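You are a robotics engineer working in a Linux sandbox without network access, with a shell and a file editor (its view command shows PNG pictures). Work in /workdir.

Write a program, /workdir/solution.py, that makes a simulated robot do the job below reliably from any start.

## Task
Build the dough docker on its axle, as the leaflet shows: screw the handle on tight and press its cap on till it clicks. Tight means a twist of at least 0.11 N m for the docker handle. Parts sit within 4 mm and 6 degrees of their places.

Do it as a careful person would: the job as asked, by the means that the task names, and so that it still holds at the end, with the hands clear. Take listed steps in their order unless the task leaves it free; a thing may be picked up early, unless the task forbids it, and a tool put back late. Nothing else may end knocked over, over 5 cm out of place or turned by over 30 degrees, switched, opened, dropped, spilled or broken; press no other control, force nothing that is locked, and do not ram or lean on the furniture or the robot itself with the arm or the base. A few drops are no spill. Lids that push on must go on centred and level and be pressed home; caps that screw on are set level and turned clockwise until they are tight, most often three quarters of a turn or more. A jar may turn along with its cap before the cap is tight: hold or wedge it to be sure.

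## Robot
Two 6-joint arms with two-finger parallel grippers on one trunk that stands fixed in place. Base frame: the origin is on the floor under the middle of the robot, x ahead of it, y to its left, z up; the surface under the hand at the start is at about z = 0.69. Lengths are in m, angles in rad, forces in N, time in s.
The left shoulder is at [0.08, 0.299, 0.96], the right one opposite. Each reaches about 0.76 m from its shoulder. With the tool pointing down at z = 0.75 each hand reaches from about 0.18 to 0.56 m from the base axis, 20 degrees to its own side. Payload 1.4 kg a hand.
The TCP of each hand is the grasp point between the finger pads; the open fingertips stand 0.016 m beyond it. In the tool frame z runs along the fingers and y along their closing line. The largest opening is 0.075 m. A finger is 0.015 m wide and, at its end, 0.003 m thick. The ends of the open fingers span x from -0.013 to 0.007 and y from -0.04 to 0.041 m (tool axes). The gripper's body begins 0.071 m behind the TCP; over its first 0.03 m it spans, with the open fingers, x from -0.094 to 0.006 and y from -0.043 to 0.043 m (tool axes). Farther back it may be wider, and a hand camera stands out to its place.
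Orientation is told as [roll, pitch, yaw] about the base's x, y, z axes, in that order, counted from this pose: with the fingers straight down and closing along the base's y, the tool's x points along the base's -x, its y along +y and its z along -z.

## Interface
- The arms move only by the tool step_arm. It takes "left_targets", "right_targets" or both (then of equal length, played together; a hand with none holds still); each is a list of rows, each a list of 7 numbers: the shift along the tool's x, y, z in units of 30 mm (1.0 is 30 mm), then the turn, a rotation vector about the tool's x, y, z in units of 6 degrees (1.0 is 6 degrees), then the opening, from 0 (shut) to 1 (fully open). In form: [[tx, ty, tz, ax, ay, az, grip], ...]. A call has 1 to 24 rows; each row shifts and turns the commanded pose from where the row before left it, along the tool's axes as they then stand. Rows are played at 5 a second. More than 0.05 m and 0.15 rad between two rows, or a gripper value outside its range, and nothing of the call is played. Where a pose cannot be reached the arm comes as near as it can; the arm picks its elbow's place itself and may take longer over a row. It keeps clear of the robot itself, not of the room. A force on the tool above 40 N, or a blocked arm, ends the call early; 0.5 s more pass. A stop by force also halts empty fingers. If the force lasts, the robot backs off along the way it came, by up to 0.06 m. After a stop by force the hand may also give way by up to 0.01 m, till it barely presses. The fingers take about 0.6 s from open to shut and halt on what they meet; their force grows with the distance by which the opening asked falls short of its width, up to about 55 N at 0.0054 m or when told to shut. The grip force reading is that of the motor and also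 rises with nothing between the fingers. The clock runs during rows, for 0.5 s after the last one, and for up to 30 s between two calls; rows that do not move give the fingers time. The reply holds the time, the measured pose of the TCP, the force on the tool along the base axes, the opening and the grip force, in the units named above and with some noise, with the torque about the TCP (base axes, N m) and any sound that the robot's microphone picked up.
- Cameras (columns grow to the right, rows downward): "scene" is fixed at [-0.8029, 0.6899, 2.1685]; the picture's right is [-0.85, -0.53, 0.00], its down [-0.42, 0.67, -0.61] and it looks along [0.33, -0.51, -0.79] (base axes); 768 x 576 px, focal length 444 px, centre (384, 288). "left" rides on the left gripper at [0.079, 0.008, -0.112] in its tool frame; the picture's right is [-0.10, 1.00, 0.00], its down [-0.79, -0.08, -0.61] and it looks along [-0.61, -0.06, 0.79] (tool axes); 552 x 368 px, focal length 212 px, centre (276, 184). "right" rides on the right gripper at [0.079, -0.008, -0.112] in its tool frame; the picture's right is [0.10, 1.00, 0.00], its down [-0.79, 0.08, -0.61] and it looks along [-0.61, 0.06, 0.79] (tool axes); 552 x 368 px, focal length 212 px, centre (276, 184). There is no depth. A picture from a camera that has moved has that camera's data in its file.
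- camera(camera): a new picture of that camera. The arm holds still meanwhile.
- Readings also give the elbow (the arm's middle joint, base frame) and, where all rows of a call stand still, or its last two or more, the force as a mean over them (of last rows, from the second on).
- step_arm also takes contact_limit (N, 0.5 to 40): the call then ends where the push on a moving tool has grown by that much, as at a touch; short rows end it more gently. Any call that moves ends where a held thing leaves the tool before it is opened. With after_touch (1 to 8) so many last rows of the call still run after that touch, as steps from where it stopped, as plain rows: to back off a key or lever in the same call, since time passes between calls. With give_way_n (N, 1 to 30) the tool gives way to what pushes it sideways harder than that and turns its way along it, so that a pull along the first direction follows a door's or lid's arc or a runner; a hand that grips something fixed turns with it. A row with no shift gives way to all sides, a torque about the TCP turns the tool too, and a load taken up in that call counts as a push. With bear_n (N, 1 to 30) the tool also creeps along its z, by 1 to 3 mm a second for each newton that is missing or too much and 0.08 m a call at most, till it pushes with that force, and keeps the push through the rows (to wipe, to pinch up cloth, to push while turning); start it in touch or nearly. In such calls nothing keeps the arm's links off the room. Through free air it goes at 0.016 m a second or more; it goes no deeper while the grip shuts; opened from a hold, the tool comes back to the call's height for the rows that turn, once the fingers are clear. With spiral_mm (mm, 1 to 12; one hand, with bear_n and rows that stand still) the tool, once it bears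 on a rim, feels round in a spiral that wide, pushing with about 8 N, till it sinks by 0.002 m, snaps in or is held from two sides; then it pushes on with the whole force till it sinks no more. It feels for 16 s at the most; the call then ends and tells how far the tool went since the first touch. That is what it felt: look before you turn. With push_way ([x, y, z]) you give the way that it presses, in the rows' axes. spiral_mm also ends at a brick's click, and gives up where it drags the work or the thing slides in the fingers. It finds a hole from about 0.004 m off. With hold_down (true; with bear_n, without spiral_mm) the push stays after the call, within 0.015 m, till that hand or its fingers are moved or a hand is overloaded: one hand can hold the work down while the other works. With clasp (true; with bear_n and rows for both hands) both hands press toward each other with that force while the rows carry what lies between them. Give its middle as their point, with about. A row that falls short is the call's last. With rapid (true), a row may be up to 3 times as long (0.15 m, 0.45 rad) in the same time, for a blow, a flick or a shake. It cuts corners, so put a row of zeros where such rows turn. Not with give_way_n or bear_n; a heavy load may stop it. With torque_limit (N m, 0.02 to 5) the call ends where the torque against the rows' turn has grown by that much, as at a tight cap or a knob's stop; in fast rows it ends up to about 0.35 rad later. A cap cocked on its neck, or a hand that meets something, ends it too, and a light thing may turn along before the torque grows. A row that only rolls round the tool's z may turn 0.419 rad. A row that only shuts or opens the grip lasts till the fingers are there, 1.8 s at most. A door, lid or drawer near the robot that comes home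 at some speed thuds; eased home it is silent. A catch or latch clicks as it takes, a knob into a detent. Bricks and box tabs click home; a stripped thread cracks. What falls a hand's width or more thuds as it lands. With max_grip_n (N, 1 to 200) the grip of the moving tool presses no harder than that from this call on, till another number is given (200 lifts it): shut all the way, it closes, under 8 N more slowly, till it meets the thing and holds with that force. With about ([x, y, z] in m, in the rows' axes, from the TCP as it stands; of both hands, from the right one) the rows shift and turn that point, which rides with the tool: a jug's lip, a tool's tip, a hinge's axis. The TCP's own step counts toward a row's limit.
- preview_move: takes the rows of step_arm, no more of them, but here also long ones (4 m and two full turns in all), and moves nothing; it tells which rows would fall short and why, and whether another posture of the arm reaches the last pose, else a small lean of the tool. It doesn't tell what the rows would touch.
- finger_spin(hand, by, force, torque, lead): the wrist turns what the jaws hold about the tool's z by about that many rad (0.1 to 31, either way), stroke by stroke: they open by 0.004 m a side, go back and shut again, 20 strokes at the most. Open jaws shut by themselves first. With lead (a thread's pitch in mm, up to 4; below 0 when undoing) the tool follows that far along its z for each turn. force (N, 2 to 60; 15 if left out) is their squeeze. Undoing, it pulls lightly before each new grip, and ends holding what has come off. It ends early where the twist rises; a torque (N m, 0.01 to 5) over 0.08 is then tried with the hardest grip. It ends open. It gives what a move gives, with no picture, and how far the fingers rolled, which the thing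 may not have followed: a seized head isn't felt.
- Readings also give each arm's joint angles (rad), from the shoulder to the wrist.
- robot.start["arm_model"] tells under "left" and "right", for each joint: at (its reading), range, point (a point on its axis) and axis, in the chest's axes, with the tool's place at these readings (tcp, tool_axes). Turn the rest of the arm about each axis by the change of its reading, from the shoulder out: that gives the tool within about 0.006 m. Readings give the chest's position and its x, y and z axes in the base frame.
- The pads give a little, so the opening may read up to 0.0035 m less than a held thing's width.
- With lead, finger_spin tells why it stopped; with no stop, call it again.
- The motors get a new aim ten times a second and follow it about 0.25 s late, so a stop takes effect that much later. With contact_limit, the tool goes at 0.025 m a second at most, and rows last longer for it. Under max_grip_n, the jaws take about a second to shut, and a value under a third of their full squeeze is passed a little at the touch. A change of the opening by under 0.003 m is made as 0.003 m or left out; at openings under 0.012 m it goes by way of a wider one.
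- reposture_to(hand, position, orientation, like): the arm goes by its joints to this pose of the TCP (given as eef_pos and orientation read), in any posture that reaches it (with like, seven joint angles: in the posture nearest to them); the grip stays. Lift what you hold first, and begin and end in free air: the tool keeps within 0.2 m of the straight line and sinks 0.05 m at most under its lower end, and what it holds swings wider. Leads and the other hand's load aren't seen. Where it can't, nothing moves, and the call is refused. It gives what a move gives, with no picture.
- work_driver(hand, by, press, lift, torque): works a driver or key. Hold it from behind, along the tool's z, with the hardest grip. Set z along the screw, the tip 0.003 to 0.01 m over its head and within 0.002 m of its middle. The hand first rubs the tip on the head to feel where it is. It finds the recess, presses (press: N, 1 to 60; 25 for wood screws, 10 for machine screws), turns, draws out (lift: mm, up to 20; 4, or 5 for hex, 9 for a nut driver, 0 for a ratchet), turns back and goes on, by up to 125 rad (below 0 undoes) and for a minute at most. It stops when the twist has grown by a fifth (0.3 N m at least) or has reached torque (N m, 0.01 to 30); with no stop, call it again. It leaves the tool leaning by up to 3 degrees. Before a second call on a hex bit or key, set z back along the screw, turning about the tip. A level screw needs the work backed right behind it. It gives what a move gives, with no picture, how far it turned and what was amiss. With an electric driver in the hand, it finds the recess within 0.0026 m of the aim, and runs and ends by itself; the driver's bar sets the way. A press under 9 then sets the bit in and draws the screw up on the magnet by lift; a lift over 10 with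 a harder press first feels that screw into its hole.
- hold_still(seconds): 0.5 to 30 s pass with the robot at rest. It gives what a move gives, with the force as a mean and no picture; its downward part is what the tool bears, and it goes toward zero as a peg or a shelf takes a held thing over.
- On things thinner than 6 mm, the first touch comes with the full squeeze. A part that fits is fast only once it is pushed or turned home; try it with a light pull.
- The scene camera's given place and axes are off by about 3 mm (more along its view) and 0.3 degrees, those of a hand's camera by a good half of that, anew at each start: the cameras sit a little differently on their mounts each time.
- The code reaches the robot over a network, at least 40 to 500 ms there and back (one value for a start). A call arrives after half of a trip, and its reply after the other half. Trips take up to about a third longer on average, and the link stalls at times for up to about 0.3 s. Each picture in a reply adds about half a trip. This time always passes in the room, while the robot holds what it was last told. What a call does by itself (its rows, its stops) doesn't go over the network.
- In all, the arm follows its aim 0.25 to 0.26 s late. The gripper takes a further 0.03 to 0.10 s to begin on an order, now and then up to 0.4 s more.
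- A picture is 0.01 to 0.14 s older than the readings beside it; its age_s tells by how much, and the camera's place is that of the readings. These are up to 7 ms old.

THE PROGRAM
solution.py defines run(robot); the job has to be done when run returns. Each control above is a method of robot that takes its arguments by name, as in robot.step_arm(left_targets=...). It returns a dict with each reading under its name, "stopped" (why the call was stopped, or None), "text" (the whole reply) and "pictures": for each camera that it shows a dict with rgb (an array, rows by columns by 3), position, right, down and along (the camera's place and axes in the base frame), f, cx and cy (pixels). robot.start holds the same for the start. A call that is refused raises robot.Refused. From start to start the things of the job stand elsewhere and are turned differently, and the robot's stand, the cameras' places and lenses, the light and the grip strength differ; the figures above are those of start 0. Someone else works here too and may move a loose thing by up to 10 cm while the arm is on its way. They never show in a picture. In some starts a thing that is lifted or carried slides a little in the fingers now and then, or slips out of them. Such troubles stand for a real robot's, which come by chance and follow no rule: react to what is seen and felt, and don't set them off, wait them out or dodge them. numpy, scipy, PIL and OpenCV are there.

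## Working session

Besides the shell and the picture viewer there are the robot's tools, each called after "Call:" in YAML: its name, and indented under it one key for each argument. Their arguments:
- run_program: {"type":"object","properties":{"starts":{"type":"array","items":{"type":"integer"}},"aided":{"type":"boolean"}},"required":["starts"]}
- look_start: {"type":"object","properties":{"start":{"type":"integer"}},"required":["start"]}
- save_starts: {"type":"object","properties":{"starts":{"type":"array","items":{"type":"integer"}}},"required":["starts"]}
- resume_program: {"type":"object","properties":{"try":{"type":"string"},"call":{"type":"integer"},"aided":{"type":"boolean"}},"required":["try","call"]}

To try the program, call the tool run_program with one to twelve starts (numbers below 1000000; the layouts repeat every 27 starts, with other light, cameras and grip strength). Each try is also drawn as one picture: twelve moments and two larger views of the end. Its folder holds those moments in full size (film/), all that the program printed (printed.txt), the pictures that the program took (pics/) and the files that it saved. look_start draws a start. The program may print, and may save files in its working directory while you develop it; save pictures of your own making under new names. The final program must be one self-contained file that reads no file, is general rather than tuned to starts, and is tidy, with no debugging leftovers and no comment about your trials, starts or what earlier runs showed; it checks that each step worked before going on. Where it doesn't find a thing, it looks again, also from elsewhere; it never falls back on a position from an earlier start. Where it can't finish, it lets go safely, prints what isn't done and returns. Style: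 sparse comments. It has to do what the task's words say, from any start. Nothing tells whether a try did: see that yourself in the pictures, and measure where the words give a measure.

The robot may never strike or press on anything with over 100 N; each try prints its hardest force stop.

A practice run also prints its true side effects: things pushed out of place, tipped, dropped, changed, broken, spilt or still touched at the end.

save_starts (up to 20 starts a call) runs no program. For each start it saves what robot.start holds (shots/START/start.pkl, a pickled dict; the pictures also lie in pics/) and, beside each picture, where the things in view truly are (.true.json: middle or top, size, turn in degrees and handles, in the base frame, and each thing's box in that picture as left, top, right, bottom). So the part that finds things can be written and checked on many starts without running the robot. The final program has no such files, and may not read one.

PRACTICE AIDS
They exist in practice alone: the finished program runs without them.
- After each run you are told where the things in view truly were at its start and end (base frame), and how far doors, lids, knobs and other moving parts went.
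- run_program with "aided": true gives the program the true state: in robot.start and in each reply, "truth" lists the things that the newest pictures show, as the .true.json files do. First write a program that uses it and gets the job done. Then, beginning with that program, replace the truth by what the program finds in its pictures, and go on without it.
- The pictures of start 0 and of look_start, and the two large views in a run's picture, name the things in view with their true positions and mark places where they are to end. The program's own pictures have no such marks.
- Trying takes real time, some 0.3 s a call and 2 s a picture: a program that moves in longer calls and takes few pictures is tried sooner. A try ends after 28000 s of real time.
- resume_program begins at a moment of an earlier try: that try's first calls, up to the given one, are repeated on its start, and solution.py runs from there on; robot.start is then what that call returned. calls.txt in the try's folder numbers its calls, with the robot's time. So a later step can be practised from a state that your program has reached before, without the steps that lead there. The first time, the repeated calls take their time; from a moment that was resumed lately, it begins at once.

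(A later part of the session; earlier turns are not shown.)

```bash
cd /workdir; cat dev/map.py dev/room.py dev/rec.py
```

```text
class Picture:
    """A hand camera's picture with the pose that the arm's model gives for it."""

    FINGER = np.array([[.0045, 0, .017], [-.002, 0, .017], [.0045, .003, .017], [.005, .011, -.012], [.005, 0, -.012],
                       [-.016, 0, -.008], [-.016, .011, -.008], [.005, .028, -.034], [.005, 0, -.06],
                       [-.012, .038, -.06], [-.06, 0, -.06], [.005, .02, -.06]])

    def __init__(self, shot, arm, q):
        self.rgb = shot['rgb'].astype(np.float32)
        self.f, self.centre = shot['f'], np.array([shot['cx'], shot['cy']]) - 0.5
        self.arm, self.q, self.play = arm, q, arm.play.copy()
        self.seen, self.settled = [], False
        self.place()
        self.free = self.unmasked(arm.width)

    @cached_property
    def edges(self):
        light = np.log(self.rgb + 8)
        return np.tanh((light - smooth(light, self.free, 2.5)) / 0.15) * self.free[..., None]

    @cached_property
    def slopes(self):
        fields = np.dstack([np.log(self.rgb + 8).mean(2), 2 * warmth(self.rgb)])
        return np.dstack(np.gradient(cv2.GaussianBlur(fields, (0, 0), 0.6), axis=(1, 0)))

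    def forget(self):
        self.rgb = self.edges = self.slopes = self.free = None

    def place(self):
        self.tcp, self.tool, self.J, self.p, self.R, self.terms = self.arm.model(self.q, self.play)

    def unmasked(self, width):
        mask = np.zeros(self.rgb.shape[:2], np.uint8)
        for sign in (-1, 1):
            uv = self.pixels(self.tcp + ((self.FINGER + [0, width / 2, 0]) * [1, sign, 1]) @ self.tool.T)
            for part in (uv[:7], uv[3:]):
                cv2.fillConvexPoly(mask, cv2.convexHull(np.round(part).astype(np.int32)), 1)
        mask[255:, 105:460] = 1
        return cv2.dilate(mask, np.ones((7, 7), np.uint8)) == 0

    def hide(self, points):
        if ((points - self.p) @ self.R[:, 2]).min() > 0.01:
            hull = cv2.convexHull(np.round(np.clip(self.pixels(points), -9999, 9999)).astype(np.int32))
            self.free = cv2.fillConvexPoly(self.free.astype(np.uint8), hull, 0) > 0

    def pixels(self, points):
        X = (np.asarray(points) - self.p) @ self.R
        return self.centre + self.f * X[..., :2] / np.maximum(X[..., 2:], 1e-3)

    def rays(self, uv):
        uv = (np.asarray(uv, float) - self.centre) / self.f
        return np.concatenate([uv, np.ones_like(uv[..., :1])], -1) @ self.R.T

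    def hit(self, uv, z):
        d = self.rays(uv)
        return self.p + d * ((z - self.p[2]) / d[..., 2:])

    def shows(self, points):
        u, v = np.moveaxis(np.round(self.pixels(points)).astype(int), -1, 0)
        height, width = self.free.shape
        inside = (u >= 0) & (u < width) & (v >= 0) & (v < height)
        return inside & self.free[v % height, u % width]

    def warmth_at(self, points):
        u, v = np.moveaxis(np.round(self.pixels(points)).astype(int), -1, 0)
        height, width = self.free.shape
        return warmth(self.rgb[v % height, u % width])


class Mark:
    """A thing's place in the map."""

    def __init__(self, kind, p, spread):
        self.kind, self.p = kind, np.array(p, float)
        self.prior, self.spread = self.p.copy(), np.array(spread, float)
        self.here, self.up, self.spin, self.hits, self.failures = True, np.eye(3), 0.0, 0, 0


class Touch:
    """A point of the tool that bears on something of known height."""

    def __init__(self, arm, point, z):
        self.arm, self.q, self.play, self.point, self.z = arm, arm.q, arm.play.copy(), point, z

    def excess(self):
        """How much too high the arm's model has the point, and how that changes with its terms."""
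        p, R, *_, terms = self.arm.model(self.q, self.play)
        return (p + R @ self.point)[2] - self.z, np.r_[UP, cross(R @ self.point, UP)] @ terms[:, :-6]


class Map:
    """Fits both arms' error terms and all marks to every picture and touch so far."""

    JITTER = 0.0012

    def __init__(self, arms):
        self.arms, self.marks, self.pictures, self.touches = arms, [], [], []
        self.cover = np.eye(2 * Arm.TERMS)

    def add(self, kind, p, spread=(0.05, 0.05, 2e-4)):
        mark = Mark(kind, p, spread)
        mark.column = len(self.cover)
        self.marks.append(mark)
        self.cover = np.pad(self.cover, (0, 3))
        self.cover[-3:, -3:] = np.diag(mark.spread ** 2)
        return mark

    def of(self, kind):
        return [m for m in self.marks if m.kind == kind and m.here]

    def record(self, picture, mark, find):
        picture.seen.append((mark, find.uv, 0.6 if mark.kind in SOLIDS else 0.1 + 0.55 * find.misfit))
        mark.hits += 1
        if mark.kind in PERIODS:
            mark.spin = find.spin

    def keep(self, picture):
        self.pictures.append(picture)
        for old in self.pictures[-21:-20]:
            old.forget()
        self.adjust(3 if len(self.pictures) < 15 else 1)

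    def feel(self, touch):
        """Take a touch in, unless it is far off; returns the height that the model still has too much there."""
        if abs(touch.excess()[0]) > 0.008:
            return 0.0
        self.touches.append(touch)
        self.adjust(2)
        return touch.excess()[0]

    def expect(self, picture, marks):
        """Pixels of the marks, their change with all unknowns, and the scatter from the joints' jitter."""
        P = np.array([m.p for m in marks])
        X = (P - picture.p) @ picture.R
        D = picture.f / X[:, 2, None, None] * (picture.R.T[:2] - X[:, :2, None] / X[:, 2, None, None] * picture.R[:, 2])
        by_twist = np.concatenate([-D, cross(D, (P - picture.tcp)[:, None])], 2).reshape(-1, 6)
        A = np.zeros((2 * len(marks), len(self.cover)))
        first = self.arms.index(picture.arm) * Arm.TERMS
        A[:, first:first + Arm.TERMS] = by_twist @ picture.terms
        for i, mark in enumerate(marks):
            A[2 * i:2 * i + 2, mark.column:mark.column + 3] = D[i]
        jitter = self.JITTER * by_twist @ picture.J
        return picture.pixels(P).ravel(), A, jitter @ jitter.T

    def adjust(self, rounds=1):
        for _ in range(rounds):
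            spread = np.concatenate([np.ones(2 * Arm.TERMS)] + [m.spread for m in self.marks])
            H = np.diag(spread ** -2.0)
            g = -np.concatenate([a.theta for a in self.arms] + [m.p - m.prior for m in self.marks]) / spread ** 2
            for picture in self.pictures:
                if not picture.seen:
                    continue
                picture.place()
                marks, uv, sigma = zip(*picture.seen)
                expected, A, jitter = self.expect(picture, marks)
                error, noise = np.ravel(uv) - expected, np.repeat(sigma, 2) ** 2
                rest = noise * np.linalg.solve(jitter + np.diag(noise), error)
                picture.error = error
                if picture.settled:
                    noise = noise * np.repeat(1 + (rest ** 2 / noise).reshape(-1, 2).sum(1) / 8, 2)
                picture.settled = True
                weighted = np.linalg.solve(jitter + np.diag(noise), A).T
                H += weighted @ A
                g += weighted @ error
            for touch in self.touches:
                excess, row = touch.excess()
                terms = self.arms.index(touch.arm) * Arm.TERMS + np.arange(len(row))
                weighted = row / (0.0005 ** 2 + excess ** 2 / 16)
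                H[np.ix_(terms, terms)] += np.outer(weighted, row)
                g[terms] -= weighted * excess
            self.cover = np.linalg.inv(H)
            step = self.cover @ g
            for i, arm in enumerate(self.arms):
                arm.theta = arm.theta + step[i * Arm.TERMS:(i + 1) * Arm.TERMS]
            for mark in self.marks:
                mark.p += step[mark.column:mark.column + 3]
        for picture in self.pictures[-20:]:
            picture.place()

    def match(self, picture, finds):
        """Pairs of find and mark that agree with one another and with what is known."""
        marks = [m for m in self.marks if m.here and (m.p - picture.p) @ picture.R[:, 2] > 0.03]
        if not marks or not finds:
            return {}
        expected, A, jitter = self.expect(picture, marks)
        cover = A @ self.cover @ A.T + 4 * jitter + np.eye(len(A))
        uv = np.array([f.uv for f in finds])
        alike = np.array([[f.kind == m.kind for m in marks] for f in finds])
        index = np.arange(len(marks))

        def gaps(mean, cover, allowed):
            blocks = cover.reshape(len(marks), 2, len(marks), 2)[index, :, index]
            d = uv[:, None] - mean.reshape(-1, 2)
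            return np.where(allowed, np.einsum('fmi,mij,fmj->fm', d, np.linalg.inv(blocks), d), np.inf)

        def grow(i, j):
            mean, C, allowed, pairs, score = expected, cover, alike.copy(), {}, 0.0
            gap = gaps(mean, C, allowed)
            while gap[i, j] < 25:
                pairs[i], score = marks[j], score + 30 - gap[i, j]
                allowed[i], allowed[:, j] = False, False
                two = slice(2 * j, 2 * j + 2)
                gain = C[:, two] @ np.linalg.inv(C[two, two])
                mean, C = mean + gain @ (uv[i] - mean[two]), C - gain @ C[two] + 1e-6 * np.eye(len(C))
                gap = gaps(mean, C, allowed)
                i, j = np.unravel_index(gap.argmin(), gap.shape)
            return score, pairs

        first = gaps(expected, cover, alike)
        seeds = [np.unravel_index(k, first.shape) for k in np.argsort(first, axis=None)[:12]]
        return max((grow(i, j) for i, j in seeds), key=lambda result: result[0])[1]


def hand_balls(width):
    """Centres (tool axes) and radii of balls that cover the hand, fingertips first."""
    finger = np.array([[0.001, 0.002, 0.012, 0.005], [-0.005, 0.006, -0.008, 0.011], [-0.012, 0.014, -0.032, 0.02],
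                       [-0.018, 0.02, -0.058, 0.022], [-0.045, 0.01, -0.06, 0.018]]) + [0, width / 2, 0, 0]
    half = np.vstack([finger, [[x, 0.028, -0.086, 0.018] for x in (-0.08, -0.045, -0.01)]])
    body = [[-0.044, 0, -0.12, 0.045], [-0.044, 0, -0.17, 0.045], [0.03, 0, -0.12, 0.03], [0.088, 0, -0.125, 0.032]]
    return np.vstack([np.stack([half, half * [1, -1, 1, 1]], 1).reshape(-1, 4), body])


def arm_balls(arm, q, width):
    """Balls over the hand, its load and the forearm: true centres, centres as read, and radii."""
    hand = np.vstack([hand_balls(width)] + ([arm.held.balls()] if arm.held else []))
    read, read_axes, _, P = arm.chain(q)
    p, R = arm.model(q)[:2]
    forearm = [P[4], P[3], 0.7 * P[3] + 0.3 * P[2], 0.4 * P[3] + 0.6 * P[2]]
    return (np.vstack([p + hand[:, :3] @ R.T, forearm]), np.vstack([read + hand[:, :3] @ read_axes.T, forearm]),
            np.r_[hand[:, 3], [0.05] * 4])


def outside(*sides):
    """Distance from a box or post, given the distances beyond each pair of its sides."""
    sides = np.stack(np.broadcast_arrays(*sides), -1)
    return norm(np.maximum(sides, 0)) + np.minimum(sides.max(-1), 0)


class Room:
    """What the arms must keep clear of, and routes round it."""

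    TUCKED = np.array([-0.15, 1.7, 1.2])

    def __init__(self, arms):
        self.arms, self.posts, self.block = arms, {}, None

    def fixed(self, points, but=()):
        """Distance of each point from the posts, the block, the leaflet and the wall."""
        x, y, z = points.T
        gaps = [outside(np.hypot(x - p[0], y - p[1]) - radius, z - top)
                for name, (p, radius, top) in self.posts.items() if name not in but]
        if self.block:
            x, y, z = ((points - self.block.p) @ rot([0, 0, self.block.spin])).T
            gaps += [outside(np.abs(x) - 0.038, np.abs(y) - 0.038, z), 0.425 - x,
                     np.max([0.45 * (z + 0.045) - 0.89 * (x - 0.225), np.abs(y) - 0.21, z - 0.215], 0)]
        else:
            gaps.append(z - TIP)
        return np.min(gaps, 0)

    def gaps(self, arm, q, width=None, but=()):
        """Each ball's distance from the things round it and the robot itself; then its height over the board."""
        centres, read, radii = arm_balls(arm, q, width or (arm.width if arm.held else arm.grip * OPENING))
        x, y, z = read.T
        gaps = [outside(x - 0.145, np.abs(y) - 0.47, np.abs(z - 0.845) - 0.045), np.hypot(x + 0.08, y) - 0.05,
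                outside(np.hypot(x - 0.06, np.abs(y) - 0.3) - 0.055, np.abs(z - 0.95) - 0.06)]
        gaps.append(self.fixed(centres, but))
        if 'arm' not in but:
            other = self.arms[arm is self.arms[0]]
            if not np.array_equal(other.covered[0], other.q):
                other.covered = (other.q, *arm_balls(other, other.q, other.width))
            gaps.append((norm(centres[:, None] - other.covered[1]) - other.covered[3]).min(1) - 0.015)
        return np.min(gaps, 0) - radii, centres[:, 2] - radii - BOARD

    def clearance(self, arm, q, **how):
        return min(g.min() for g in self.gaps(arm, q, **how))

    def vias(self, arm, start, goal):
        """Postures to go round by: over the straight way, and for an empty hand also drawn in toward the shoulder."""
        dice = np.random.default_rng(0)
        (p, R), (to, axes) = arm.model(start)[:2], arm.model(goal)[:2]
        vias = []
        for t in np.clip(dice.uniform(-0.3, 1.3, 90), 0, 1):
            at = p + t * (to - p) + dice.normal(size=3) * dice.uniform(0, 0.07)
            at[2] += dice.uniform() * (max(p[2], to[2], TIP) + 0.07 - at[2])
            vias.append(arm.solve(at, rot(t * turn_of(axes @ R.T)) @ R, start + t * (goal - start)))
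        drawn = start + (goal - start) * np.clip(dice.uniform(-0.3, 1.3, (20 if arm.held else 120, 1)), 0, 1)
        drawn[:, 1:4] += dice.uniform(0, 1, (len(drawn), 1)) * (self.TUCKED - drawn[:, 1:4])
        drawn += dice.normal(size=drawn.shape) * [0.2, 0.15, 0.25, 0.2, 0.1, 0.1]
        vias += list(np.clip(drawn, arm.limits[:, 0] + 0.1, arm.limits[:, 1] - 0.1))
        return [q for q in vias if q is not None and q[2] > 0.65]

    def route(self, arm, start, goal, margin):
        """Corners of a short clear way in joint space, or None."""
        ends = [(q, self.clearance(arm, q) - 0.003) for q in (start, goal)]

        def clear(q):
            return self.clearance(arm, q) > min([margin] + [gap + 2 * margin * norm(q - end) for end, gap in ends])

        def passable(a, b):
            return all(clear(q) for q in np.linspace(a, b, int(np.abs(b - a).max() / 0.04) + 2))

        def length(*corners):
            return norm(np.diff(corners, axis=0) * [1, 1, 1, 0.3, 0.3, 0.3]).sum()

        if passable(start, goal):
            return [start, goal]
        outs, backs = [], []
        for via in sorted(filter(clear, self.vias(arm, start, goal)), key=lambda q: length(start, q, goal)):
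            out, back = passable(start, via), passable(goal, via)
            if out and back:
                return [start, via, goal]
            outs += [via] * out
            backs += [via] * back
        pairs = sorted(itertools.product(outs, backs), key=lambda pair: length(start, *pair, goal))
        return next(([start, a, b, goal] for a, b in pairs[:150] if passable(a, b)), None)

    def travel(self, arm, goal):
        if goal is None:
            raise Trouble('a place is out of reach')
        corners = self.route(arm, arm.q, goal, 0.025) or self.route(arm, arm.q, goal, 0.012)
        if corners is None:
            raise Trouble('no clear way')
        path = []
        for a, b in zip(corners, corners[1:]):
            count = int(np.abs(b - a).max() / 0.055) + 2
            path += [a + (b - a) * (0.6 * t + 0.4 * t * t * (3 - 2 * t)) for t in np.arange(1, count + 1) / count] + [b]
        if not arm.follow(path):
            raise Trouble('the arm was stopped')
        if np.abs(arm.q - goal).max() > 0.03:
            arm.follow(np.linspace(arm.q, goal, 5)[1:])

    def park(self, arm):
        goal = np.r_[-0.5, self.TUCKED, 1.57, 0]
        if np.abs(arm.q - goal).max() > 0.1:
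            self.travel(arm, goal)


import pickle, time
class Rec:
    def __init__(s, robot):
        s._r=robot; s.start=robot.start; s.Refused=robot.Refused; s.log=[('start',{},robot.start)]; s.n=0; s.out=open('notes.txt','w')
    def __getattr__(s,n):
        f=getattr(s._r,n)
        def g(**kw):
            r=f(**kw); s.n+=1; k=dict(r)
            if r.get('pictures'):
                k['pictures']={a:dict(c,rgb=cv2.imencode('.png',c['rgb'])[1]) for a,c in r['pictures'].items()}
            if 'truth' in r and r['truth']: s.truth=r['truth']
            s.log.append((n,kw,k))
            if r.get('stopped'): s.note('STOP',n,r['stopped'])
            extra=[l for l in r.get('text','').split('\n') if l and not l.startswith(('clock','left_','right_','chest','left joints','right joints'))]
            extra=[l for l in extra if any(w in l for w in ('heard','short','stop','left the','meet'))]
            if extra and n!='camera': s.note('TEXT',n,' | '.join(extra))
            return r
        return g
    def note(s,*a):
        with np.printoptions(precision=4,suppress=True,linewidth=200):
            print('[%d]'%s.n,*[round(float(x),4) if isinstance(x,(float,np.floating)) else x for x in a],file=s.out,flush=True)
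    def truth_near(s,p):
        T=s.__dict__.get('truth') or s.start.get('truth')
        if not T: return ''
        t=min(T,key=lambda t:norm(p-t['centre']))
        return 'TRUE %s d=%s yaw %s tilt %s'%(t['name'].split()[-1],((p-t['centre'])*1e3).round(1),t['yaw'],t['tilt'])
    def save(s):
        pickle.dump(s.log,open('log.pkl','wb'))
```

```bash
cd /workdir; cat dev/vis.py dev/solid.py
```

```text
# Outer radius, bore radius and thickness of the flat parts.
SHAPES = {'wheel': (0.0171, 0.0054, 0.009), 'spacer': (0.0129, 0.0053, 0.008),
          'flange': (0.02, 0.0054, 0.009), 'cap': (0.0127, 0.0, 0.012)}
PIN_RADIUS, PIN_PITCH, BLUE = 0.028, np.pi / 6, -0.24


def reach_of(kind):
    return PIN_RADIUS if kind == 'wheel' else SHAPES[kind][0]


def warmth(rgb):
    return np.log((rgb[..., 0] + 8) / (rgb[..., 2] + 8))


def soft(inside, blur):
    """Share of each pixel that lies where the field is positive."""
    gy, gx = np.gradient(inside)
    return 0.5 + 0.5 * np.tanh(0.85 * inside / (np.hypot(gx, gy) + 1e-9) / blur)


def circle(radius, heights, count=16):
    return np.array([radius * heading(a) + z * UP for a in np.arange(count) * 2 * np.pi / count for z in heights])


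def draw_part(kind, eye, rays, spin, blur):
    """Cover of a flat part's faces in a patch of pixels, seen from eye in the part's axes."""
    radius, bore, height = SHAPES[kind]
    slope = (rays[..., 0] + 1j * rays[..., 1]) / np.minimum(rays[..., 2], -0.05)
    mid = eye[0] + 1j * eye[1] - eye[2] * slope
    high, low = mid + slope * height / 2, mid - slope * height / 2
    t = np.clip((high * np.conj(high - low)).real / (np.abs(high - low) ** 2 + 1e-12), 0, 1)
    top = soft(radius - np.abs(high), blur)
    side = np.maximum(soft(radius - np.abs(high + t * (low - high)), blur) - top, 0)
    faces = []
    if kind == 'wheel':
        back = np.exp(-1j * (np.round((np.angle(mid) - spin) / PIN_PITCH) * PIN_PITCH + spin))
        at, way = mid * back, slope * back
        off = np.abs(at.imag) / np.sqrt(1 + way.imag ** 2)
        out = PIN_RADIUS - at.real + way.real * way.imag * at.imag / (1 + way.imag ** 2)
        inside = np.minimum(0.001 + 0.12 * out - off, out) / np.abs(np.gradient(mid, axis=1))
        pins = (0.5 + 0.5 * np.tanh(0.85 * inside / blur)) * (1 - top) * (1 - side * soft(radius - np.abs(mid), blur))
        side = side * (1 - pins)
        faces.append(pins)
    if bore:
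        hole = soft(bore - np.abs(high), blur)
        through = np.minimum(hole, soft(bore - np.abs(low), blur))
        top = top - hole
        faces += [through, hole - through]
    return [top, side] + faces


def smooth(image, weight, sigma):
    """Local mean of the image over the weighted pixels."""
    total = np.dstack([image * weight[..., None], weight]).astype(np.float32)
    total = cv2.GaussianBlur(total, (0, 0), sigma) + 0.003 * np.float32(cv2.mean(total)[:total.shape[2]])
    return total[..., :-1] / (total[..., -1:] + 1e-9)


class Patch:
    """The unmasked pixels round some points, to be explained as coloured layers before a smooth background."""

    def __init__(self, picture, points):
        self.picture, size = picture, np.array(picture.free.shape[::-1])
        uv = picture.pixels(points)
        low = np.clip(np.floor(uv.min(0) - 3), 0, size - 3).astype(int)
        high = np.clip(np.ceil(uv.max(0) + 4), low + 3, size).astype(int)
        self.box = np.s_[low[1]:high[1], low[0]:high[0]]
        self.uv = np.dstack(np.mgrid[self.box][::-1])
        hull = np.zeros(self.uv.shape[:2], np.uint8)
        cv2.fillConvexPoly(hull, cv2.convexHull(np.round(np.clip(uv - low, -999, 999)).astype(np.int32)), 1)
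        self.use = (cv2.dilate(hull, np.ones((5, 5), np.uint8)) > 0) & picture.free[self.box]
        self.size, self.image, self.rays = self.use.sum(), picture.rgb[self.box], picture.rays(self.uv)
        self.sigma = 1.5 + 0.015 * np.sqrt(self.size)

    def draw(self, kind, p, up, spin, blur):
        return draw_part(kind, (self.picture.p - p) @ up, self.rays @ up, spin, blur)

    def explain(self, layers):
        self.ground = np.maximum(1 - sum(layers), 0)
        rest = self.image.copy()
        for cover in (layers[0], self.ground):
            rest -= cover[..., None] * smooth(self.image, np.square(cover * cover) * self.use, self.sigma)
        A, rest = np.stack([cover[self.use] for cover in layers], 1), rest[self.use]
        self.rest = rest - A @ np.linalg.solve(A.T @ A + 1e-2 * np.eye(A.shape[1]), A.T @ rest)
        return self.rest.ravel()

    def misfit(self):
        """The share of the patch's detail that the layers leave unexplained."""
        rest = np.zeros_like(self.image)
        rest[self.use] = self.rest
        left, detail = [(image - smooth(image, self.use, self.sigma))[self.use].std() for image in (rest, self.image)]
        return left / (detail + 1e-6)

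    def colours(self, cover):
        return self.image[self.use & (cover >= 0.8 * cover[self.use].max())]

    def seek(self, layers, reach):
        """How well, and at which shift in pixels, the layers' edges agree best with the picture's."""
        rows, columns = self.box
        edges = np.pad(self.picture.edges, ((reach, reach), (reach, reach), (0, 0)))
        window = edges[rows.start:rows.stop + 2 * reach, columns.start:columns.stop + 2 * reach]
        score = 0.0
        for cover in (sum(layers), layers[0]):
            cover = cover.astype(np.float32)
            pattern = cover - cv2.GaussianBlur(cover, (0, 0), 2.5)
            for channel in cv2.split(window):
                score = score + cv2.matchTemplate(channel, pattern, cv2.TM_CCORR) ** 2 / (np.square(pattern).sum() + 1)
        _, best, _, place = cv2.minMaxLoc(score)
        return best, np.array(place) - reach


def descend(residual, v, rounds=10):
    """Robust Gauss-Newton on parameters that are scaled to about a pixel each."""
    def cost(r):
        return np.sqrt(1 + (r / 10) ** 2).sum()

    v = np.array(v, float)
    r = residual(v)
    for _ in range(rounds):
        J = np.stack([(residual(v + 0.02 * e) - r) / 0.02 for e in np.eye(len(v))], 1)
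        weighted = J.T / np.sqrt(1 + (r / 10) ** 2)
        step = -np.linalg.solve(weighted @ J + 1e-3 * np.eye(len(v)), weighted @ r)
        step *= min(1, 2 / (np.abs(step).max() + 1e-9))
        for stride in (2.0, 0.9, 0.3):
            tried = residual(v + stride * step)
            if cost(tried) < cost(r):
                v, r = v + stride * step, tried
                break
        else:
            break
        if np.abs(step).max() < 0.03:
            break
    residual(v)
    return v


class Find:
    """A thing fitted to a picture near p: in its own plane, or also in distance and in tilt about a given axis."""

    def __init__(self, picture, kind, p, up=np.eye(3), reach=0.004, spin=None, depth=False, hinge=None):
        self.kind, self.p, self.up, self.spin, self.misfit = kind, p, up, spin or 0.0, 9.0
        bounds = circle(reach_of(kind) + 0.005, (-0.007, 0.007)) @ up.T
        patch = Patch(picture, p + bounds)
        if patch.size < 50:
            return
        distance = norm(p - picture.p)
        pixel = max(distance / picture.f, 0.0007)
        spins = [self.spin] if spin is not None or kind != 'wheel' else np.arange(6) * PIN_PITCH / 6
        tries = [(*patch.seek(patch.draw(kind, p, up, s, 0.9), int(reach / pixel) + 2), s) for s in spins]
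        _, shift, spin = max(tries, key=lambda result: result[0])
        ray = picture.rays(picture.pixels(p) + shift)
        p = picture.p + ray * (distance / norm(ray) if depth else (p - picture.p) @ up[:, 2] / (ray @ up[:, 2]))
        patch = self.patch = Patch(picture, p + bounds)
        if patch.size < 50:
            return
        ways = np.array([up[:, 0], up[:, 1], 3 * (p - picture.p) / distance]) * pixel

        def residual(v):
            shape = np.r_[v[2:], 0, 0]
            self.p, self.spin = p + shape[:3] @ ways, spin + 0.05 * v[1]
            self.up = up if hinge is None else rot(0.04 * shape[3] * hinge) @ up
            self.layers = patch.draw(kind, self.p, self.up, self.spin, 0.9 * np.exp(0.3 * v[0]))
            return np.r_[patch.explain(self.layers), 10 * v[0], 3 * shape[3]]

        descend(residual, np.zeros(4 + depth + (hinge is not None)))
        self.misfit, self.uv = patch.misfit(), picture.pixels(self.p)
        self.colour, self.side = [np.median(patch.colours(cover), 0) for cover in self.layers[:2]]
        ground = patch.colours(patch.ground)
        self.ground = np.median(ground[warmth(ground) >= np.median(warmth(ground))], 0)

    def plausible(self, limit=0.78):
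        if self.misfit > limit or warmth(self.ground) - warmth(self.colour) < 0.12:
            return False
        if self.kind == 'spacer':
            return min(warmth(self.colour), warmth(self.side)) < BLUE
        return -0.3 < warmth(self.colour) < 0.4 and (self.colour.sum() < 0.6 * self.ground.sum()) == (self.kind == 'cap')


def from_above(picture, z, cell=0.002):
    """The picture redrawn on a level plane: colours, validity and the place of each cell."""
    steps = np.arange(-0.48, 0.48, cell, dtype=np.float32)
    places = np.stack(np.meshgrid(picture.p[0] + steps, picture.p[1] + steps, [z]), -1)[:, :, 0]
    uv = picture.pixels(places).astype(np.float32)
    valid = cv2.remap(picture.free.astype(np.float32), uv, None, cv2.INTER_NEAREST) > 0
    valid &= norm(places - picture.p) < min(0.55, 3.2 * (picture.p[2] - z))
    x, y, width, height = cv2.boundingRect(valid.astype(np.uint8))
    box = np.s_[y:y + max(height, 2), x:x + max(width, 2)]
    return cv2.remap(picture.rgb, uv[box], None, cv2.INTER_LINEAR), valid[box], places[box]


def candidates(picture):
    """Places on the board where a ring of one colour stands out from the wood round it."""
    cell = 0.002
    rgb, valid, places = from_above(picture, BOARD + 0.008, cell)
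    fields = (np.dstack([warmth(rgb), np.log(rgb.mean(2) + 8), np.ones(valid.shape)]) * valid[..., None]).astype(np.float32)
    distance = np.hypot(*np.mgrid[-18:19, -18:19]) * cell

    def mean(inner, outer):
        kernel = ((distance >= inner) & (distance <= outer)).astype(np.float32)
        total = cv2.filter2D(fields, -1, kernel / kernel.sum(), borderType=cv2.BORDER_CONSTANT)
        return total[..., 0] / (total[..., 2] + 1e-3), total[..., 1] / (total[..., 2] + 1e-3), total[..., 2]

    found = []
    for kinds, ring, beyond in ((['spacer'], (0.005, 0.012), (0.016, 0.022)), (['cap'], (0, 0.012), (0.016, 0.022)),
                                (['wheel', 'flange'], (0.007, 0.018), (0.028, 0.036))):
        warm, light, share = mean(*ring)
        around, lit, shown = mean(*beyond)
        if kinds == ['spacer']:
            score = (around - warm - 0.4) * (warm < -0.15)
        elif kinds == ['cap']:
            score = (lit - light - 0.3) * (warm > -0.3) * (around - warm > 0.1)
        else:
            score = (around - warm + 0.5 * (light - lit) - 0.12) * (np.abs(warm) < 0.45) * (lit - light < 0.4)
        score = (score * (share > 0.8) * (shown > 0.55) * (around > 0.12)).astype(np.float32)
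        for v, u in np.argwhere((score > 0.05) & (score == cv2.dilate(score, np.ones((19, 19), np.uint8)))):
            if all(norm(places[v, u] - other) > 0.02 for _, other in found):
                found.append((kinds, places[v, u]))
    return found


def pierced(picture, top):
    """Whether a bore shows at this place, which tells a part from the rim of the board."""
    near = top + np.array([[x, y, 0] for x in np.arange(-3, 4) for y in np.arange(-3, 4)]) * 0.002
    uv = picture.pixels(near[:, None] + np.vstack([np.zeros(3), circle(0.011, [0], 8)])).astype(np.float32)
    light = np.log(cv2.remap(picture.rgb[..., 2], uv, None, cv2.INTER_LINEAR, borderMode=cv2.BORDER_REPLICATE) + 8)
    return (np.sort(light[:, 1:], 1)[:, 1] - light[:, 0]).max() > 0.12


def find_parts(picture, most=40, near=None):
    near = picture.p if near is None else near
    finds = []
    likely = [(kinds, top) for kinds, top in candidates(picture) if len(kinds) == 1 or pierced(picture, top)]
    for kinds, top in sorted(likely, key=lambda c: norm(c[1] - near))[:most]:
        tries = [Find(picture, k, np.r_[top[:2], BOARD + SHAPES[k][2] / 2]) for k in kinds]
        best = min(tries, key=lambda f: f.misfit)
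        if best.plausible() and all(norm(best.p - f.p) > 0.015 for f in finds):
            finds.append(best)
    return finds


def square(half, corner, heights):
    return np.array([np.sqrt(2) * (half - corner) * heading(a) + corner * heading(a + b) + z * UP
                     for a in np.pi / 4 + np.arange(4) * np.pi / 2 for b in np.linspace(-1, 1, 4) * np.pi / 4 for z in heights])


# Convex pieces from the top down, each with the weight of its outline.
SOLIDS = {
    'handle': [(circle(0.0076, [0.035]), 1), (circle(0.0076, [0.035, 0.027]), 1), (square(0.0126, 0.0062, [0.027]), 1),
               (square(0.0126, 0.0062, [0.027, -0.029]), 1), (circle(0.012, [-0.029, -0.035]), 0.7)],
    'tip': [(np.vstack([circle(0.003, [0]), circle(0.004, [-0.002, -0.012])]), 3), (circle(0.0048, [-0.012, -0.04]), 1)],
    'block': [(circle(0.0048, [0.16, 0.0275]), 1), (circle(0.0125, [0.0275]), 1), (square(0.038, 0.0005, [0]), 0.5),
              (square(0.038, 0.0005, [0, -0.045]), 1)]}
SOLIDS['rod'], SOLIDS['mounted'] = SOLIDS['block'][:2], SOLIDS['handle']


def contour(picture, kind, p, axes):
    """Pixels, normals and weights along the visible outlines of a solid's pieces."""
    samples, fronts = [], []
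    for points, weight in SOLIDS[kind][::1 if (picture.p - p) @ axes[:, 2] > 0 else -1]:
        uv = picture.pixels(p + points @ axes.T)
        hull = uv[cv2.convexHull(uv.astype(np.float32), returnPoints=False)[:, 0]]
        edges = np.vstack([hull[1:], hull[:1]]) - hull
        lengths = norm(edges) + 1e-9
        inward, ends = edges[:, ::-1] * [-1, 1] / lengths[:, None], np.cumsum(lengths)
        along = (np.arange(60) + 0.5) / 60 * ends[-1]
        k = np.searchsorted(ends, along)
        at = hull[k] + edges[k] * (1 - (ends[k] - along) / lengths[k])[:, None]
        shown = np.full(60, weight * ends[-1])
        for normals, offsets in fronts:
            shown *= np.clip(-(at @ normals.T - offsets).min(1) - 0.2, 0, 1)
        fronts.append((inward, (inward * hull).sum(1)))
        samples.append(np.column_stack([at, inward[k], shown]))
    samples = np.vstack(samples).astype(np.float32)
    return samples[samples[:, 4] > 0]


def edginess(picture, samples, shifts, faint=0.04):
    """For each shift, how well the picture's edges run along the contour: 0 to 1."""
    uv = (samples[:, :2] + shifts[:, None]).astype(np.float32)
    slopes = cv2.remap(picture.slopes, uv, None, cv2.INTER_CUBIC if len(shifts) == 1 else cv2.INTER_LINEAR)
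    normal, other = samples[:, 2], samples[:, 3]
    a, b, c, d = np.moveaxis(slopes, -1, 0)
    across = np.square(a * normal + c * other) + np.square(b * normal + d * other)
    sharp = np.sqrt(across) / (np.sqrt(3 * (a * a + b * b + c * c + d * d) - 2 * across) + faint)
    free = cv2.remap(picture.free.view(np.uint8), uv, None, cv2.INTER_NEAREST)
    return np.where(free, sharp, 0.02 / (0.02 + faint)) @ samples[:, 4] / samples[:, 4].sum()


class Outline:
    """A solid fitted to a picture's edges near p: level, or with a hinge sliding along its axis and tipping about p."""

    def __init__(self, picture, kind, p, up=np.eye(3), reach=0.004, spin=None, hinge=None):
        self.kind, still = kind, np.zeros((1, 2))
        span = int(reach * picture.f / norm(p - picture.p)) + 1
        shifts = np.mgrid[-span:span + 1, -span:span + 1].reshape(2, -1).T
        shifts = shifts[norm(shifts) <= span]

        def pose(v):
            axes = up if hinge is None else rot(0.04 * v[3] * hinge) @ up
            normal = axes[:, 2] if hinge is None else cross(axes[:, 2], hinge)
            ray = picture.rays(picture.pixels(p) + v[:2])
            return picture.p + ray * ((p - picture.p) @ normal) / (ray @ normal), axes, 0.1 * v[2]

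        def score(v, shifts=still, faint=0.15):
            at, axes, turn = pose(v)
            self.samples = contour(picture, kind, at, axes @ rot([0, 0, turn]))
            return edginess(picture, self.samples, shifts, faint)

        tries = []
        for turn, tip in itertools.product(np.arange(8) * np.pi / 16 if spin is None else [spin], [0] if hinge is None else range(-8, 9)):
            scores = score(np.r_[0, 0, turn / 0.1, tip], shifts, 0.04)
            tries.append((scores.max(), np.r_[shifts[scores.argmax()], turn / 0.1, tip]))
        free = np.eye(4)[[True, True, spin is None, hinge is not None]]
        ways = [a + b for a, b in itertools.combinations([0 * free[0], *free, *-free], 2) if (a + b).any()]
        results = []
        for _, v in sorted(tries, key=lambda t: -t[0])[:2]:
            best = score(v)[0]
            for step in (0.8, 0.3, 0.1):
                for _ in range(8):
                    better, moved = max(((score(v + step * way)[0], v + step * way) for way in ways), key=lambda t: t[0])
                    if better <= best:
                        break
                    best, v = better, moved
            results.append((best, v))
        v = max(results, key=lambda t: t[0])[1]
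        self.p, self.up, self.spin = pose(v)
        self.misfit, self.uv = 1 - score(v, faint=0.04)[0], picture.pixels(self.p)


def scan(pictures, kind, z, wood, taken=(), up=np.eye(3)):
    """Where a solid, wooden at these points, stands out best in all the pictures together, and by how much."""
    cell, tile = 0.003, 20
    places = np.stack(np.meshgrid(0.12 + cell * np.arange(200), -0.6 + cell * np.arange(440), [z]), -1)[:, :, 0]
    total, count, strange = np.zeros((3, *places.shape[:2]), np.float32)
    for picture in pictures:
        shown = picture.shows(places) & (norm(places - picture.p) < 0.6)
        scores = np.zeros_like(total)
        for row, column in itertools.product(range(0, 440, tile), range(0, 200, tile)):
            box = np.s_[row:row + tile, column:column + tile]
            if shown[box].any():
                here = places[box][shown[box]]
                samples = contour(picture, kind, here.mean(0), up)[::3]
                scores[box][shown[box]] = edginess(picture, samples, picture.pixels(here) - picture.pixels(here.mean(0)))
        scores = cv2.dilate(scores, np.ones((3, 3), np.uint8))[..., None]
        total += shown * (scores - smooth(scores, shown, 6))[..., 0]
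        count += shown
        strange += shown * (picture.shows(places[:, :, None] + wood) & (picture.warmth_at(places[:, :, None] + wood) < 0.3)).mean(2)
    total = cv2.GaussianBlur(total / (count + 2), (0, 0), 0.8)
    total[strange > 0.2 * count] = 0
    for p, radius in taken:
        total[norm(places[..., :2] - p[:2]) < radius] = 0
    return places.reshape(-1, 3)[total.argmax()], total.max()
```

```bash
cd /workdir/runs; ls 017_start2; for s in 1 2 3 4 5 7; do echo "== $s"; grep -E "TROUBLE|stacked|shut|DROPPED|thud" 017_start$s/notes.txt | cut -c1-150 | awk '{printf "%s\n",$0}' | head -60; done | cut -c1-130 | head -230
```

```text
calls.txt
film
film.png
log.pkl
notes.txt
pics
printed.txt
solution.py
== 1
[72] shut 0.0386 [ 2.8279 -2.2899  0.4735] [-0.5  0.3  0.5]
[111] stacked flange 0.5653 [0.2904 0.4581] TRUE flange d=[ 0.5 10.7  0. ] yaw -96.0 tilt 0
[157] shut 0.0078 [ 5.9992 -2.4043  7.5795] [-1.  -0.4  0.7]
[157] TROUBLE the wheel was not gripped well
[213] shut 0.0265 [ 7.3221 -1.8164  6.1988] [0.  0.1 3.1]
[213] TROUBLE the wheel was not gripped well
[252] shut 0.0316 [1.8723 0.1342 3.9634] [-1.1 -0.4  2.5]
[280] stacked wheel 0.5109 [ 1.0004 -1.2078] TRUE wheel d=[-1.1 11.1  0. ] yaw 39.0 tilt 0
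[313] shut 0.0242 [-0.6335 -0.2639  0.4349] [-1.8  2.6  1.7]
[338] stacked spacer 1.0 TRUE ring d=[-0.1 11.2 -0.5] yaw -13.0 tilt 0
[373] shut 0.0328 [ 2.8588 -0.5892  4.4936] [-1.4  0.2  2.8]
[395] stacked wheel 0.0 TRUE wheel d=[-0.  12.4  0. ] yaw -61.0 tilt 0
[428] shut 0.0246 [-1.7023 -1.466   0.6684] [-1.6 -0.6  2.1]
[494] shut 0.025 [ 3.393  -5.4074  1.0698] [-0.8  0.9  0.5]
[518] stacked spacer 1.0 TRUE ring d=[-0.9 12.2 -0.5] yaw 12.0 tilt 0
[545] shut 0.0312 [-0.7175  0.4651  6.6542] [-2.8  1.5  2.6]
[566] stacked wheel 0.0 TRUE wheel d=[-0.9 13.1  0. ] yaw -89.0 tilt 0
[571] TROUBLE the spacer is not where it was
[617] shut 0.025 [ 1.4991 -0.8904  1.1884] [-1.4  2.1  0.3]
[637] stacked spacer 1.0 TRUE ring d=[-1.9 13.4 -0.5] yaw 85.0 tilt 0
[655] shut 0.0328 [1.5938 0.2388 4.4365] [-0.9  0.2  1.9]
[675] stacked wheel 0.0 TRUE wheel d=[-0.9 12.4  0. ] yaw 119.0 tilt 0
[735] shut 0.0 [-97.9243 -35.0151  54.9804] [-2.4 -0.7  0.5]
[735] TROUBLE the spacer was not gripped well
[782] shut 0.0238 [4.5937 1.0633 0.9722] [-0.9  0.5  0.4]
[844] shut 0.0242 [-0.8006  0.948   1.582 ] [0.2 0.3 0.2]
[865] stacked spacer 1.0 TRUE ring d=[-1.8 12.8  0.5] yaw -116.0 tilt 0
[932] shut 0.0 [22.7108  4.0349 32.3441] [-0.7 -0.5 -0.1]
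[932] TROUBLE the wheel was not gripped well
[995] shut 0.0316 [ 7.1542 -1.8733  4.3939] [-2.9  1.6  3.8]
[1017] stacked wheel 0.0 TRUE wheel d=[-0.  12.8  0. ] yaw 60.0 tilt 0
[1036] shut 0.025 [-0.1942 -0.5866  0.6974] [-2.1 -0.8  1.4]
[1102] shut 0.0238 [ 6.337  -8.0049  1.9226] [-0.5  1.1 -0.1]
[1123] stacked spacer 1.0 TRUE ring d=[-0.1 12.6  0.5] yaw 67.0 tilt 0
[1183] shut 0.0 [15.6308  2.5063 19.1209] [0.5 0.6 0.4]
[1183] TROUBLE the wheel was not gripped well
[1265] shut 0.0 [ 7.5794  1.0509 10.3737] [ 0.8 -0.6 -0.7]
[1265] TROUBLE the wheel was not gripped well
[1270] TROUBLE the wheel is not where it was
[1274] TROUBLE the wheel is not where it was
[1386] shut 0.0324 [ 5.7772 -2.442   4.4224] [-0.1  0.8  0.1]
[1409] stacked wheel 0.0 TRUE wheel d=[-1.2 12.3  0. ] yaw 180.0 tilt 0
[1462] shut 0.0238 [5.9762 1.7927 1.4854] [-1.1 -0.5 -0.1]
[1537] shut 0.0246 [ 4.5351 -5.7629  0.858 ] [-0.7 -0.3  2.3]
[1546] TROUBLE the hand falls short
[1602] shut 0.0242 [ 0.2593 -1.1019  0.682 ] [-0.9  0.9  0.7]
[1630] stacked spacer 1.0 TRUE ring d=[-0.2 12.5  0.5] yaw 28.0 tilt 0
[1693] TROUBLE no wheel was found
[1761] TROUBLE no wheel was found
[1831] TROUBLE no wheel was found
[1900] TROUBLE no wheel was found
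[1967] TROUBLE no wheel was found
[2034] TROUBLE no wheel was found
[2100] TROUBLE no wheel was found
[2167] TROUBLE no wheel was found
== 2
[61] shut 0.0389 [ 1.0598 -1.4489  0.6893] [-0.3  0.8  0.5]
[109] TEXT step_arm heard: thud
[111] stacked flange 0.5424 [-1.4586  1.0428] TRUE flange d=[ 4.8 -2.9  0. ] yaw -98.0 tilt 0
[177] shut 0.0 [-49.696   18.5295   9.6406] [-0.1 -0.5  0.3]
[177] TROUBLE the wheel was not gripped well
[200] shut 0.0328 [ 2.0642 -0.3229  4.355 ] [-0.7  0.1  1.1]
[226] stacked wheel 0.4568 [-0.2786 -1.2838] TRUE wheel d=[ 4.2 -2.1  0. ] yaw -29.0 tilt 0
[285] shut 0.0 [-24.5703 -12.7715  -1.9091] [-1.9  0.1  3.8]
[285] TROUBLE the spacer was not gripped well
[342] shut 0.0245 [-3.1656 -1.2158 -3.762 ] [ 1.  -0.2 15. ]
[424] shut 0.0245 [-0.5413  0.1376  0.2041] [-2.1  1.8  2.7]
[446] stacked spacer 1.0 TRUE ring d=[ 2.1 -4.2 -0.5] yaw -83.0 tilt 0
[485] shut 0.0313 [3.0671 0.3293 5.9511] [ 0.1 -0.1  2.5]
[506] stacked wheel 0.0 TRUE wheel d=[ 2.4 -3.7  0. ] yaw -118.0 tilt 0
[560] shut 0.0047 [8.0186 3.0027 1.4834] [-1.4  0.1  1.3]
[560] TROUBLE the spacer was not gripped well
[606] shut 0.0241 [-2.884  -1.3728  0.2372] [-2.4 -1.2  1.7]
[637] shut 0.0241 [ 0.9906 -1.3281  1.0735] [0.  1.7 1.9]
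[657] stacked spacer 1.0 TRUE ring d=[ 1.2 -3.8 -0.5] yaw -10.0 tilt 0
[703] shut 0.0313 [10.2071 -0.2041  6.0301] [-1.3 -0.6  0.4]
[730] stacked wheel 0.0 TRUE wheel d=[ 1.5 -4.   0. ] yaw 29.0 tilt 0
[775] shut 0.0241 [0.2643 0.8686 1.005 ] [-1.2 -0.7  0.4]
[824] shut 0.0241 [ 0.6229 -0.827   0.9895] [-1.   1.8  1.1]
[844] stacked spacer 1.0 TRUE ring d=[ 1.8 -4.1 -0.5] yaw 29.0 tilt 0
[881] shut 0.0317 [5.7441 0.9066 3.6425] [-2.2 -1.   2.1]
[947] TEXT step_arm heard: thud
[949] stacked wheel 1.0 TRUE ring d=[ 1.8 -3.2  8. ] yaw 29.0 tilt 0
[972] TROUBLE the wheel is not on the axle
[1035] shut 0.0 [2.636  2.5217 4.7759] [2.8 1.5 0.1]
[1035] TROUBLE the wheel was not gripped well
[1088] shut 0.0317 [7.8925 2.294  5.0377] [-1.1 -0.6  1.4]
[1110] stacked wheel 0.0 TRUE wheel d=[ 1.6 -4.1  0. ] yaw -122.0 tilt 0
[1160] shut 0.0241 [0.3331 1.6075 0.7412] [-1.9 -0.9  1.5]
[1199] shut 0.0241 [ 0.3916 -1.3599  0.7985] [-1.5  1.2  0.1]
[1220] stacked spacer 1.0 TRUE ring d=[ 1.8 -4.1  0.5] yaw 174.0 tilt 0
[1260] shut 0.0 [9.4185 3.3662 8.8435] [-1.8 -0.8  0.9]
[1260] TROUBLE the wheel was not gripped well
[1332] shut 0.0 [ 8.4217 -2.6843 10.7188] [-0.7  0.7 -0.5]
[1332] TROUBLE the wheel was not gripped well
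[1338] TROUBLE the wheel is not where it was
[1379] shut 0.0313 [5.3206 1.7408 6.4621] [ 0.3 -0.7 -0.2]
[1495] TROUBLE the wheel does not go on
[1558] shut 0.032 [ 5.0293 -3.109   3.6278] [ 0.3  1.2 -0.3]
[1562] TEXT step_arm heard: thud | stopped in row 22 (left hand): the held thing left the tool; the commanded pose is now the meas
[1562] TROUBLE the wheel slipped out of the fingers
[1563] TEXT step_arm heard: thud, thud
[1628] shut 0.0313 [ 5.0914 -0.0122  4.6903] [-3.   0.8  1.4]
[1668] DROPPED the wheel slipped out of the fingers [0.4763 0.0352 0.9173]
[1672] stacked wheel 1.0 TRUE ring d=[-0.5 -1.9  9. ] yaw 175.0 tilt 0
[1676] TROUBLE the wheel is not on the axle
[1744] shut 0.0328 [5.9863 3.0144 4.6252] [-0.3  0.5  4.6]
[1813] shut 0.0317 [ 8.3972 -2.8628  3.9428] [-0.9 -0.2  0.9]
[1838] stacked wheel 0.0 TRUE wheel d=[-0.3 -1.6  0. ] yaw -149.0 tilt 0
[1842] TROUBLE the spacer is not where it was
[1859] TROUBLE the spacer is not where it was
[1922] shut 0.0248 [5.8357 3.7859 3.121 ] [-1.6 -0.5  0.1]
[1967] shut 0.0248 [-0.3133 -0.2184  0.85  ] [-0.6  0.8  1.4]
[1994] stacked spacer 1.0 TRUE ring d=[-0.1 -0.4  0.5] yaw 117.0 tilt 0
[1994] TROUBLE a wheel cannot be reached
[1994] TROUBLE a wheel cannot be reached
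== 3
[67] shut 0.0372 [ 8.6201 -4.0422  0.4674] [-1.1  0.5  0. ]
[96] TEXT step_arm heard: thud
[98] stacked flange 0.5933 [-1.5298  0.4296] TRUE flange d=[0.2 3.4 0. ] yaw -113.0 tilt 0
[115] TROUBLE the wheel is not where it was
[170] shut 0.0322 [ 6.5371 -1.4679  4.6373] [-0.2 -0.2  2.1]
[191] stacked wheel 0.5055 [ 0.7421 -0.6962] TRUE wheel d=[-1.4  2.8  0. ] yaw 4.0 tilt 0
[205] shut 0.0249 [ 2.4877 -0.2041  0.9229] [-0.8  1.2  1.7]
[224] stacked spacer 1.0 TRUE ring d=[-0.8  3.5 -0.5] yaw 9.0 tilt 0
[242] TROUBLE the wheel is not where it was
[276] shut 0.0324 [1.9922 0.4206 5.4489] [-1.1 -0.3  0.4]
[298] stacked wheel 0.0 TRUE wheel d=[-1.2  3.6  0. ] yaw 3.0 tilt 0
[356] shut 0.0205 [10.482  -5.833   0.3879] [-2.4  1.9  5.7]
[356] TROUBLE the spacer was not gripped well
[394] shut 0.0247 [-0.2218  0.7586  0.9057] [-1.4  0.2  0.4]
[412] stacked spacer 1.0 TRUE ring d=[-2.7  3.3 -0.5] yaw 74.0 tilt 0
[448] shut 0.0315 [5.8021 0.5375 5.0193] [-1.6  0.4  3.6]
[475] stacked wheel 0.0 TRUE wheel d=[-2.3  4.3  0. ] yaw -120.0 tilt 0
[527] shut 0.0247 [5.1852 3.2022 1.9218] [-1.  -1.4 -0.4]
[584] shut 0.0237 [ 6.7976 -6.517   1.2543] [-0.6  0.7  0.1]
[587] TROUBLE the spacer slipped out of the fingers
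[635] shut 0.0246 [ 2.2241 -2.3119  1.3133] [-0.7  0.5  0.6]
[656] stacked spacer 1.0 TRUE ring d=[-2.2  4.9 -0.5] yaw 0.0 tilt 0
[698] shut 0.0324 [10.9228  1.491   4.3472] [-1.5 -0.5  3.9]
[717] stacked wheel 0.0 TRUE wheel d=[-2.3  4.8  0. ] yaw 1.0 tilt 0
[766] shut 0.0238 [6.6145 3.1054 1.2319] [-0.1 -0.3  0.5]
[831] shut 0.0249 [ 0.5114 -1.6045  0.9971] [-0.8 -0.7  1.5]
[850] stacked spacer 1.0 TRUE ring d=[-2.2  5.5  0.5] yaw -168.0 tilt 0
[907] shut 0.0009 [9.531  0.3292 0.9609] [0.  0.2 0.6]
[907] TROUBLE the wheel was not gripped well
[935] shut 0.0 [2.9098 0.7635 5.4176] [-1.1  0.3  0.7]
[935] TROUBLE the wheel was not gripped well
[980] shut 0.0315 [8.5592 4.26   5.2608] [-0.9 -1.4  0.6]
[1000] stacked wheel 0.0 TRUE wheel d=[-2.   5.4  0. ] yaw -152.0 tilt 0
[1062] shut 0.0249 [-2.8565 -1.5449  1.6666] [1.5 0.4 1.2]
[1123] shut 0.0239 [ 3.7428 -3.5511  0.6841] [-2.1  1.   0. ]
[1144] stacked spacer 1.0 TRUE ring d=[-2.3  5.6  0.5] yaw 29.0 tilt 0
[1147] TROUBLE the wheel is not where it was
[1204] shut 0.0313 [0.7677 0.7394 6.9838] [-3.3 -0.6  1. ]
[1227] stacked wheel 0.0 TRUE wheel d=[-2.4  5.6  0. ] yaw -81.0 tilt 0
[1285] shut 0.0246 [-8.5803  4.471   1.491 ] [ 3.5 -2.2  2.8]
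[1286] TROUBLE a place is out of reach
[1288] TROUBLE the arm was stopped
[1290] TROUBLE the arm was stopped
[1292] TROUBLE the arm was stopped
[1294] TROUBLE the arm was stopped
[1296] TROUBLE the arm was stopped
[1298] TROUBLE the arm was stopped
[1300] TROUBLE the arm was stopped
== 4
[79] shut 0.0371 [ 5.685  -5.3035  0.0684] [-0.6  0.9 -0.3]
[115] TEXT step_arm heard: thud
[117] stacked flange 0.6938 [-0.6206  0.0447] TRUE flange d=[-0.7 -3.7  0. ] yaw -81.0 tilt 0
[185] shut 0.0324 [ 4.9271 -1.9324  6.076 ] [-1.3  0.1  3. ]
[213] stacked wheel 0.6388 [-0.2535 -0.5781] TRUE wheel d=[-1.  -4.1  0. ] yaw 0.0 tilt 0
[275] shut 0.025 [-0.878   2.1977  0.8053] [ 1.2 -1.7  4.4]
[299] stacked spacer 1.0 TRUE ring d=[-1.6 -3.7 -0.5] yaw 152.0 tilt 0
[345] shut 0.0 [ 2.2335 -1.6091  6.8817] [-0.3  0.1  1.2]
[345] TROUBLE the wheel was not gripped well
[380] shut 0.0 [-1.8422  0.023   2.9543] [0.1 1.4 0.7]
[380] TROUBLE the wheel was not gripped well
[430] shut 0.0316 [10.0406 -1.2009  4.6326] [-1.1  0.   0. ]
[453] stacked wheel 0.0 TRUE wheel d=[-3.2 -2.2  0. ] yaw 29.0 tilt 0
[504] shut 0.0242 [-1.3508 -0.5362  0.5991] [0.9 0.6 2.9]
[529] TROUBLE the spacer is not where it was
[568] shut 0.0242 [ 3.775  -2.0618  1.4224] [-0.9  1.1  0.5]
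[592] stacked spacer 1.0 TRUE ring d=[-0.3 -0.8 -0.5] yaw -11.0 tilt 0
[643] shut 0.0 [0.2483 0.0525 8.2601] [-0.3  0.6  0.4]
[643] TROUBLE the wheel was not gripped well
[686] shut 0.0316 [ 4.6381 -0.1904  3.743 ] [-0.6 -0.2  2.2]
[712] stacked wheel 1.0 TRUE ring d=[-0.1 -0.9  8. ] yaw -11.0 tilt 0
[717] TROUBLE the wheel is not on the axle
[738] TROUBLE the wheel is not where it was
[798] shut 0.039 [5.9024 0.8575 0.8141] [-0.2 -0.4 -0.1]
[798] TROUBLE the wheel was not gripped well
[834] shut 0.0316 [5.6399 1.022  4.2142] [-2.1  0.2  3.9]
[861] stacked wheel 0.0 TRUE wheel d=[-0.1 -0.9  0. ] yaw -122.0 tilt 0
[884] shut 0.0242 [ 1.001  -0.1871  0.8147] [-1.  -0.2  1.1]
[937] shut 0.0238 [ 2.2985 -0.8654  1.0215] [-0.3  0.6  1.4]
[962] stacked spacer 1.0 TRUE ring d=[-2.  -2.6 -0.5] yaw 84.0 tilt 0
[986] TROUBLE the wheel is not where it was
[992] TROUBLE the wheel is not where it was
[1038] shut 0.0289 [5.0141 4.4698 5.1028] [-1.5 -2.6  5.4]
[1038] TROUBLE the wheel was not gripped well
[1042] TROUBLE the wheel is not where it was
[1047] TROUBLE the wheel is not where it was
[1085] shut 0.0078 [ 7.9886 -7.2235  7.4395] [-0.5  0.3 -0.2]
[1085] TROUBLE the wheel was not gripped well
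[1089] TROUBLE the wheel is not where it was
[1127] shut 0.0328 [ 4.2098 -3.4356  4.1688] [-1.1  1.4  1.8]
[1150] stacked wheel 0.0 TRUE wheel d=[-2.  -2.3  0. ] yaw 73.0 tilt 0
[1202] shut 0.0238 [6.3292 0.8729 1.8725] [-3.1 -1.1  0.4]
[1258] shut 0.0246 [ 5.0614 -4.7977  1.1046] [-0.6  0.7 -0.1]
[1277] stacked spacer 1.0 TRUE ring d=[-1.8 -2.2  0.5] yaw -3.0 tilt 0
[1277] TROUBLE a wheel cannot be reached
[1277] TROUBLE a wheel cannot be reached
[1277] TROUBLE a wheel cannot be reached
[1277] TROUBLE a wheel cannot be reached
[1277] TROUBLE a wheel cannot be reached
[1277] TROUBLE a wheel cannot be reached
[1277] TROUBLE a wheel cannot be reached
[1277] TROUBLE a wheel cannot be reached
== 5
[61] shut 0.0385 [ 0.6575 -0.0972  1.0136] [-0.5  0.7  1.5]
[91] stacked flange 0.5776 [ 0.4477 -0.3045] TRUE flange d=[-5.2  3.9  0. ] yaw -80.0 tilt 0
[113] TROUBLE the wheel is not where it was
[157] shut 0.0324 [ 8.2397 -1.2081  4.3146] [-0.9  0.   1.9]
[175] stacked wheel 0.4483 [ 1.6363 -2.0021] TRUE wheel d=[-5.4  4.1  0. ] yaw -6.0 tilt 0
[187] shut 0.0239 [ 1.5334 -0.7941  0.6898] [-1.2  0.8  0.3]
[204] stacked spacer 1.0 TRUE ring d=[-6.3  3.6 -0.5] yaw 30.0 tilt 0
[240] shut 0.0 [ 3.7144 -0.4688  8.7152] [-0.7 -0.6  1.3]
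[240] TROUBLE the wheel was not gripped well
[304] shut 0.0 [3.9073 0.6833 1.8689] [ 0.3  0.2 -0.7]
```

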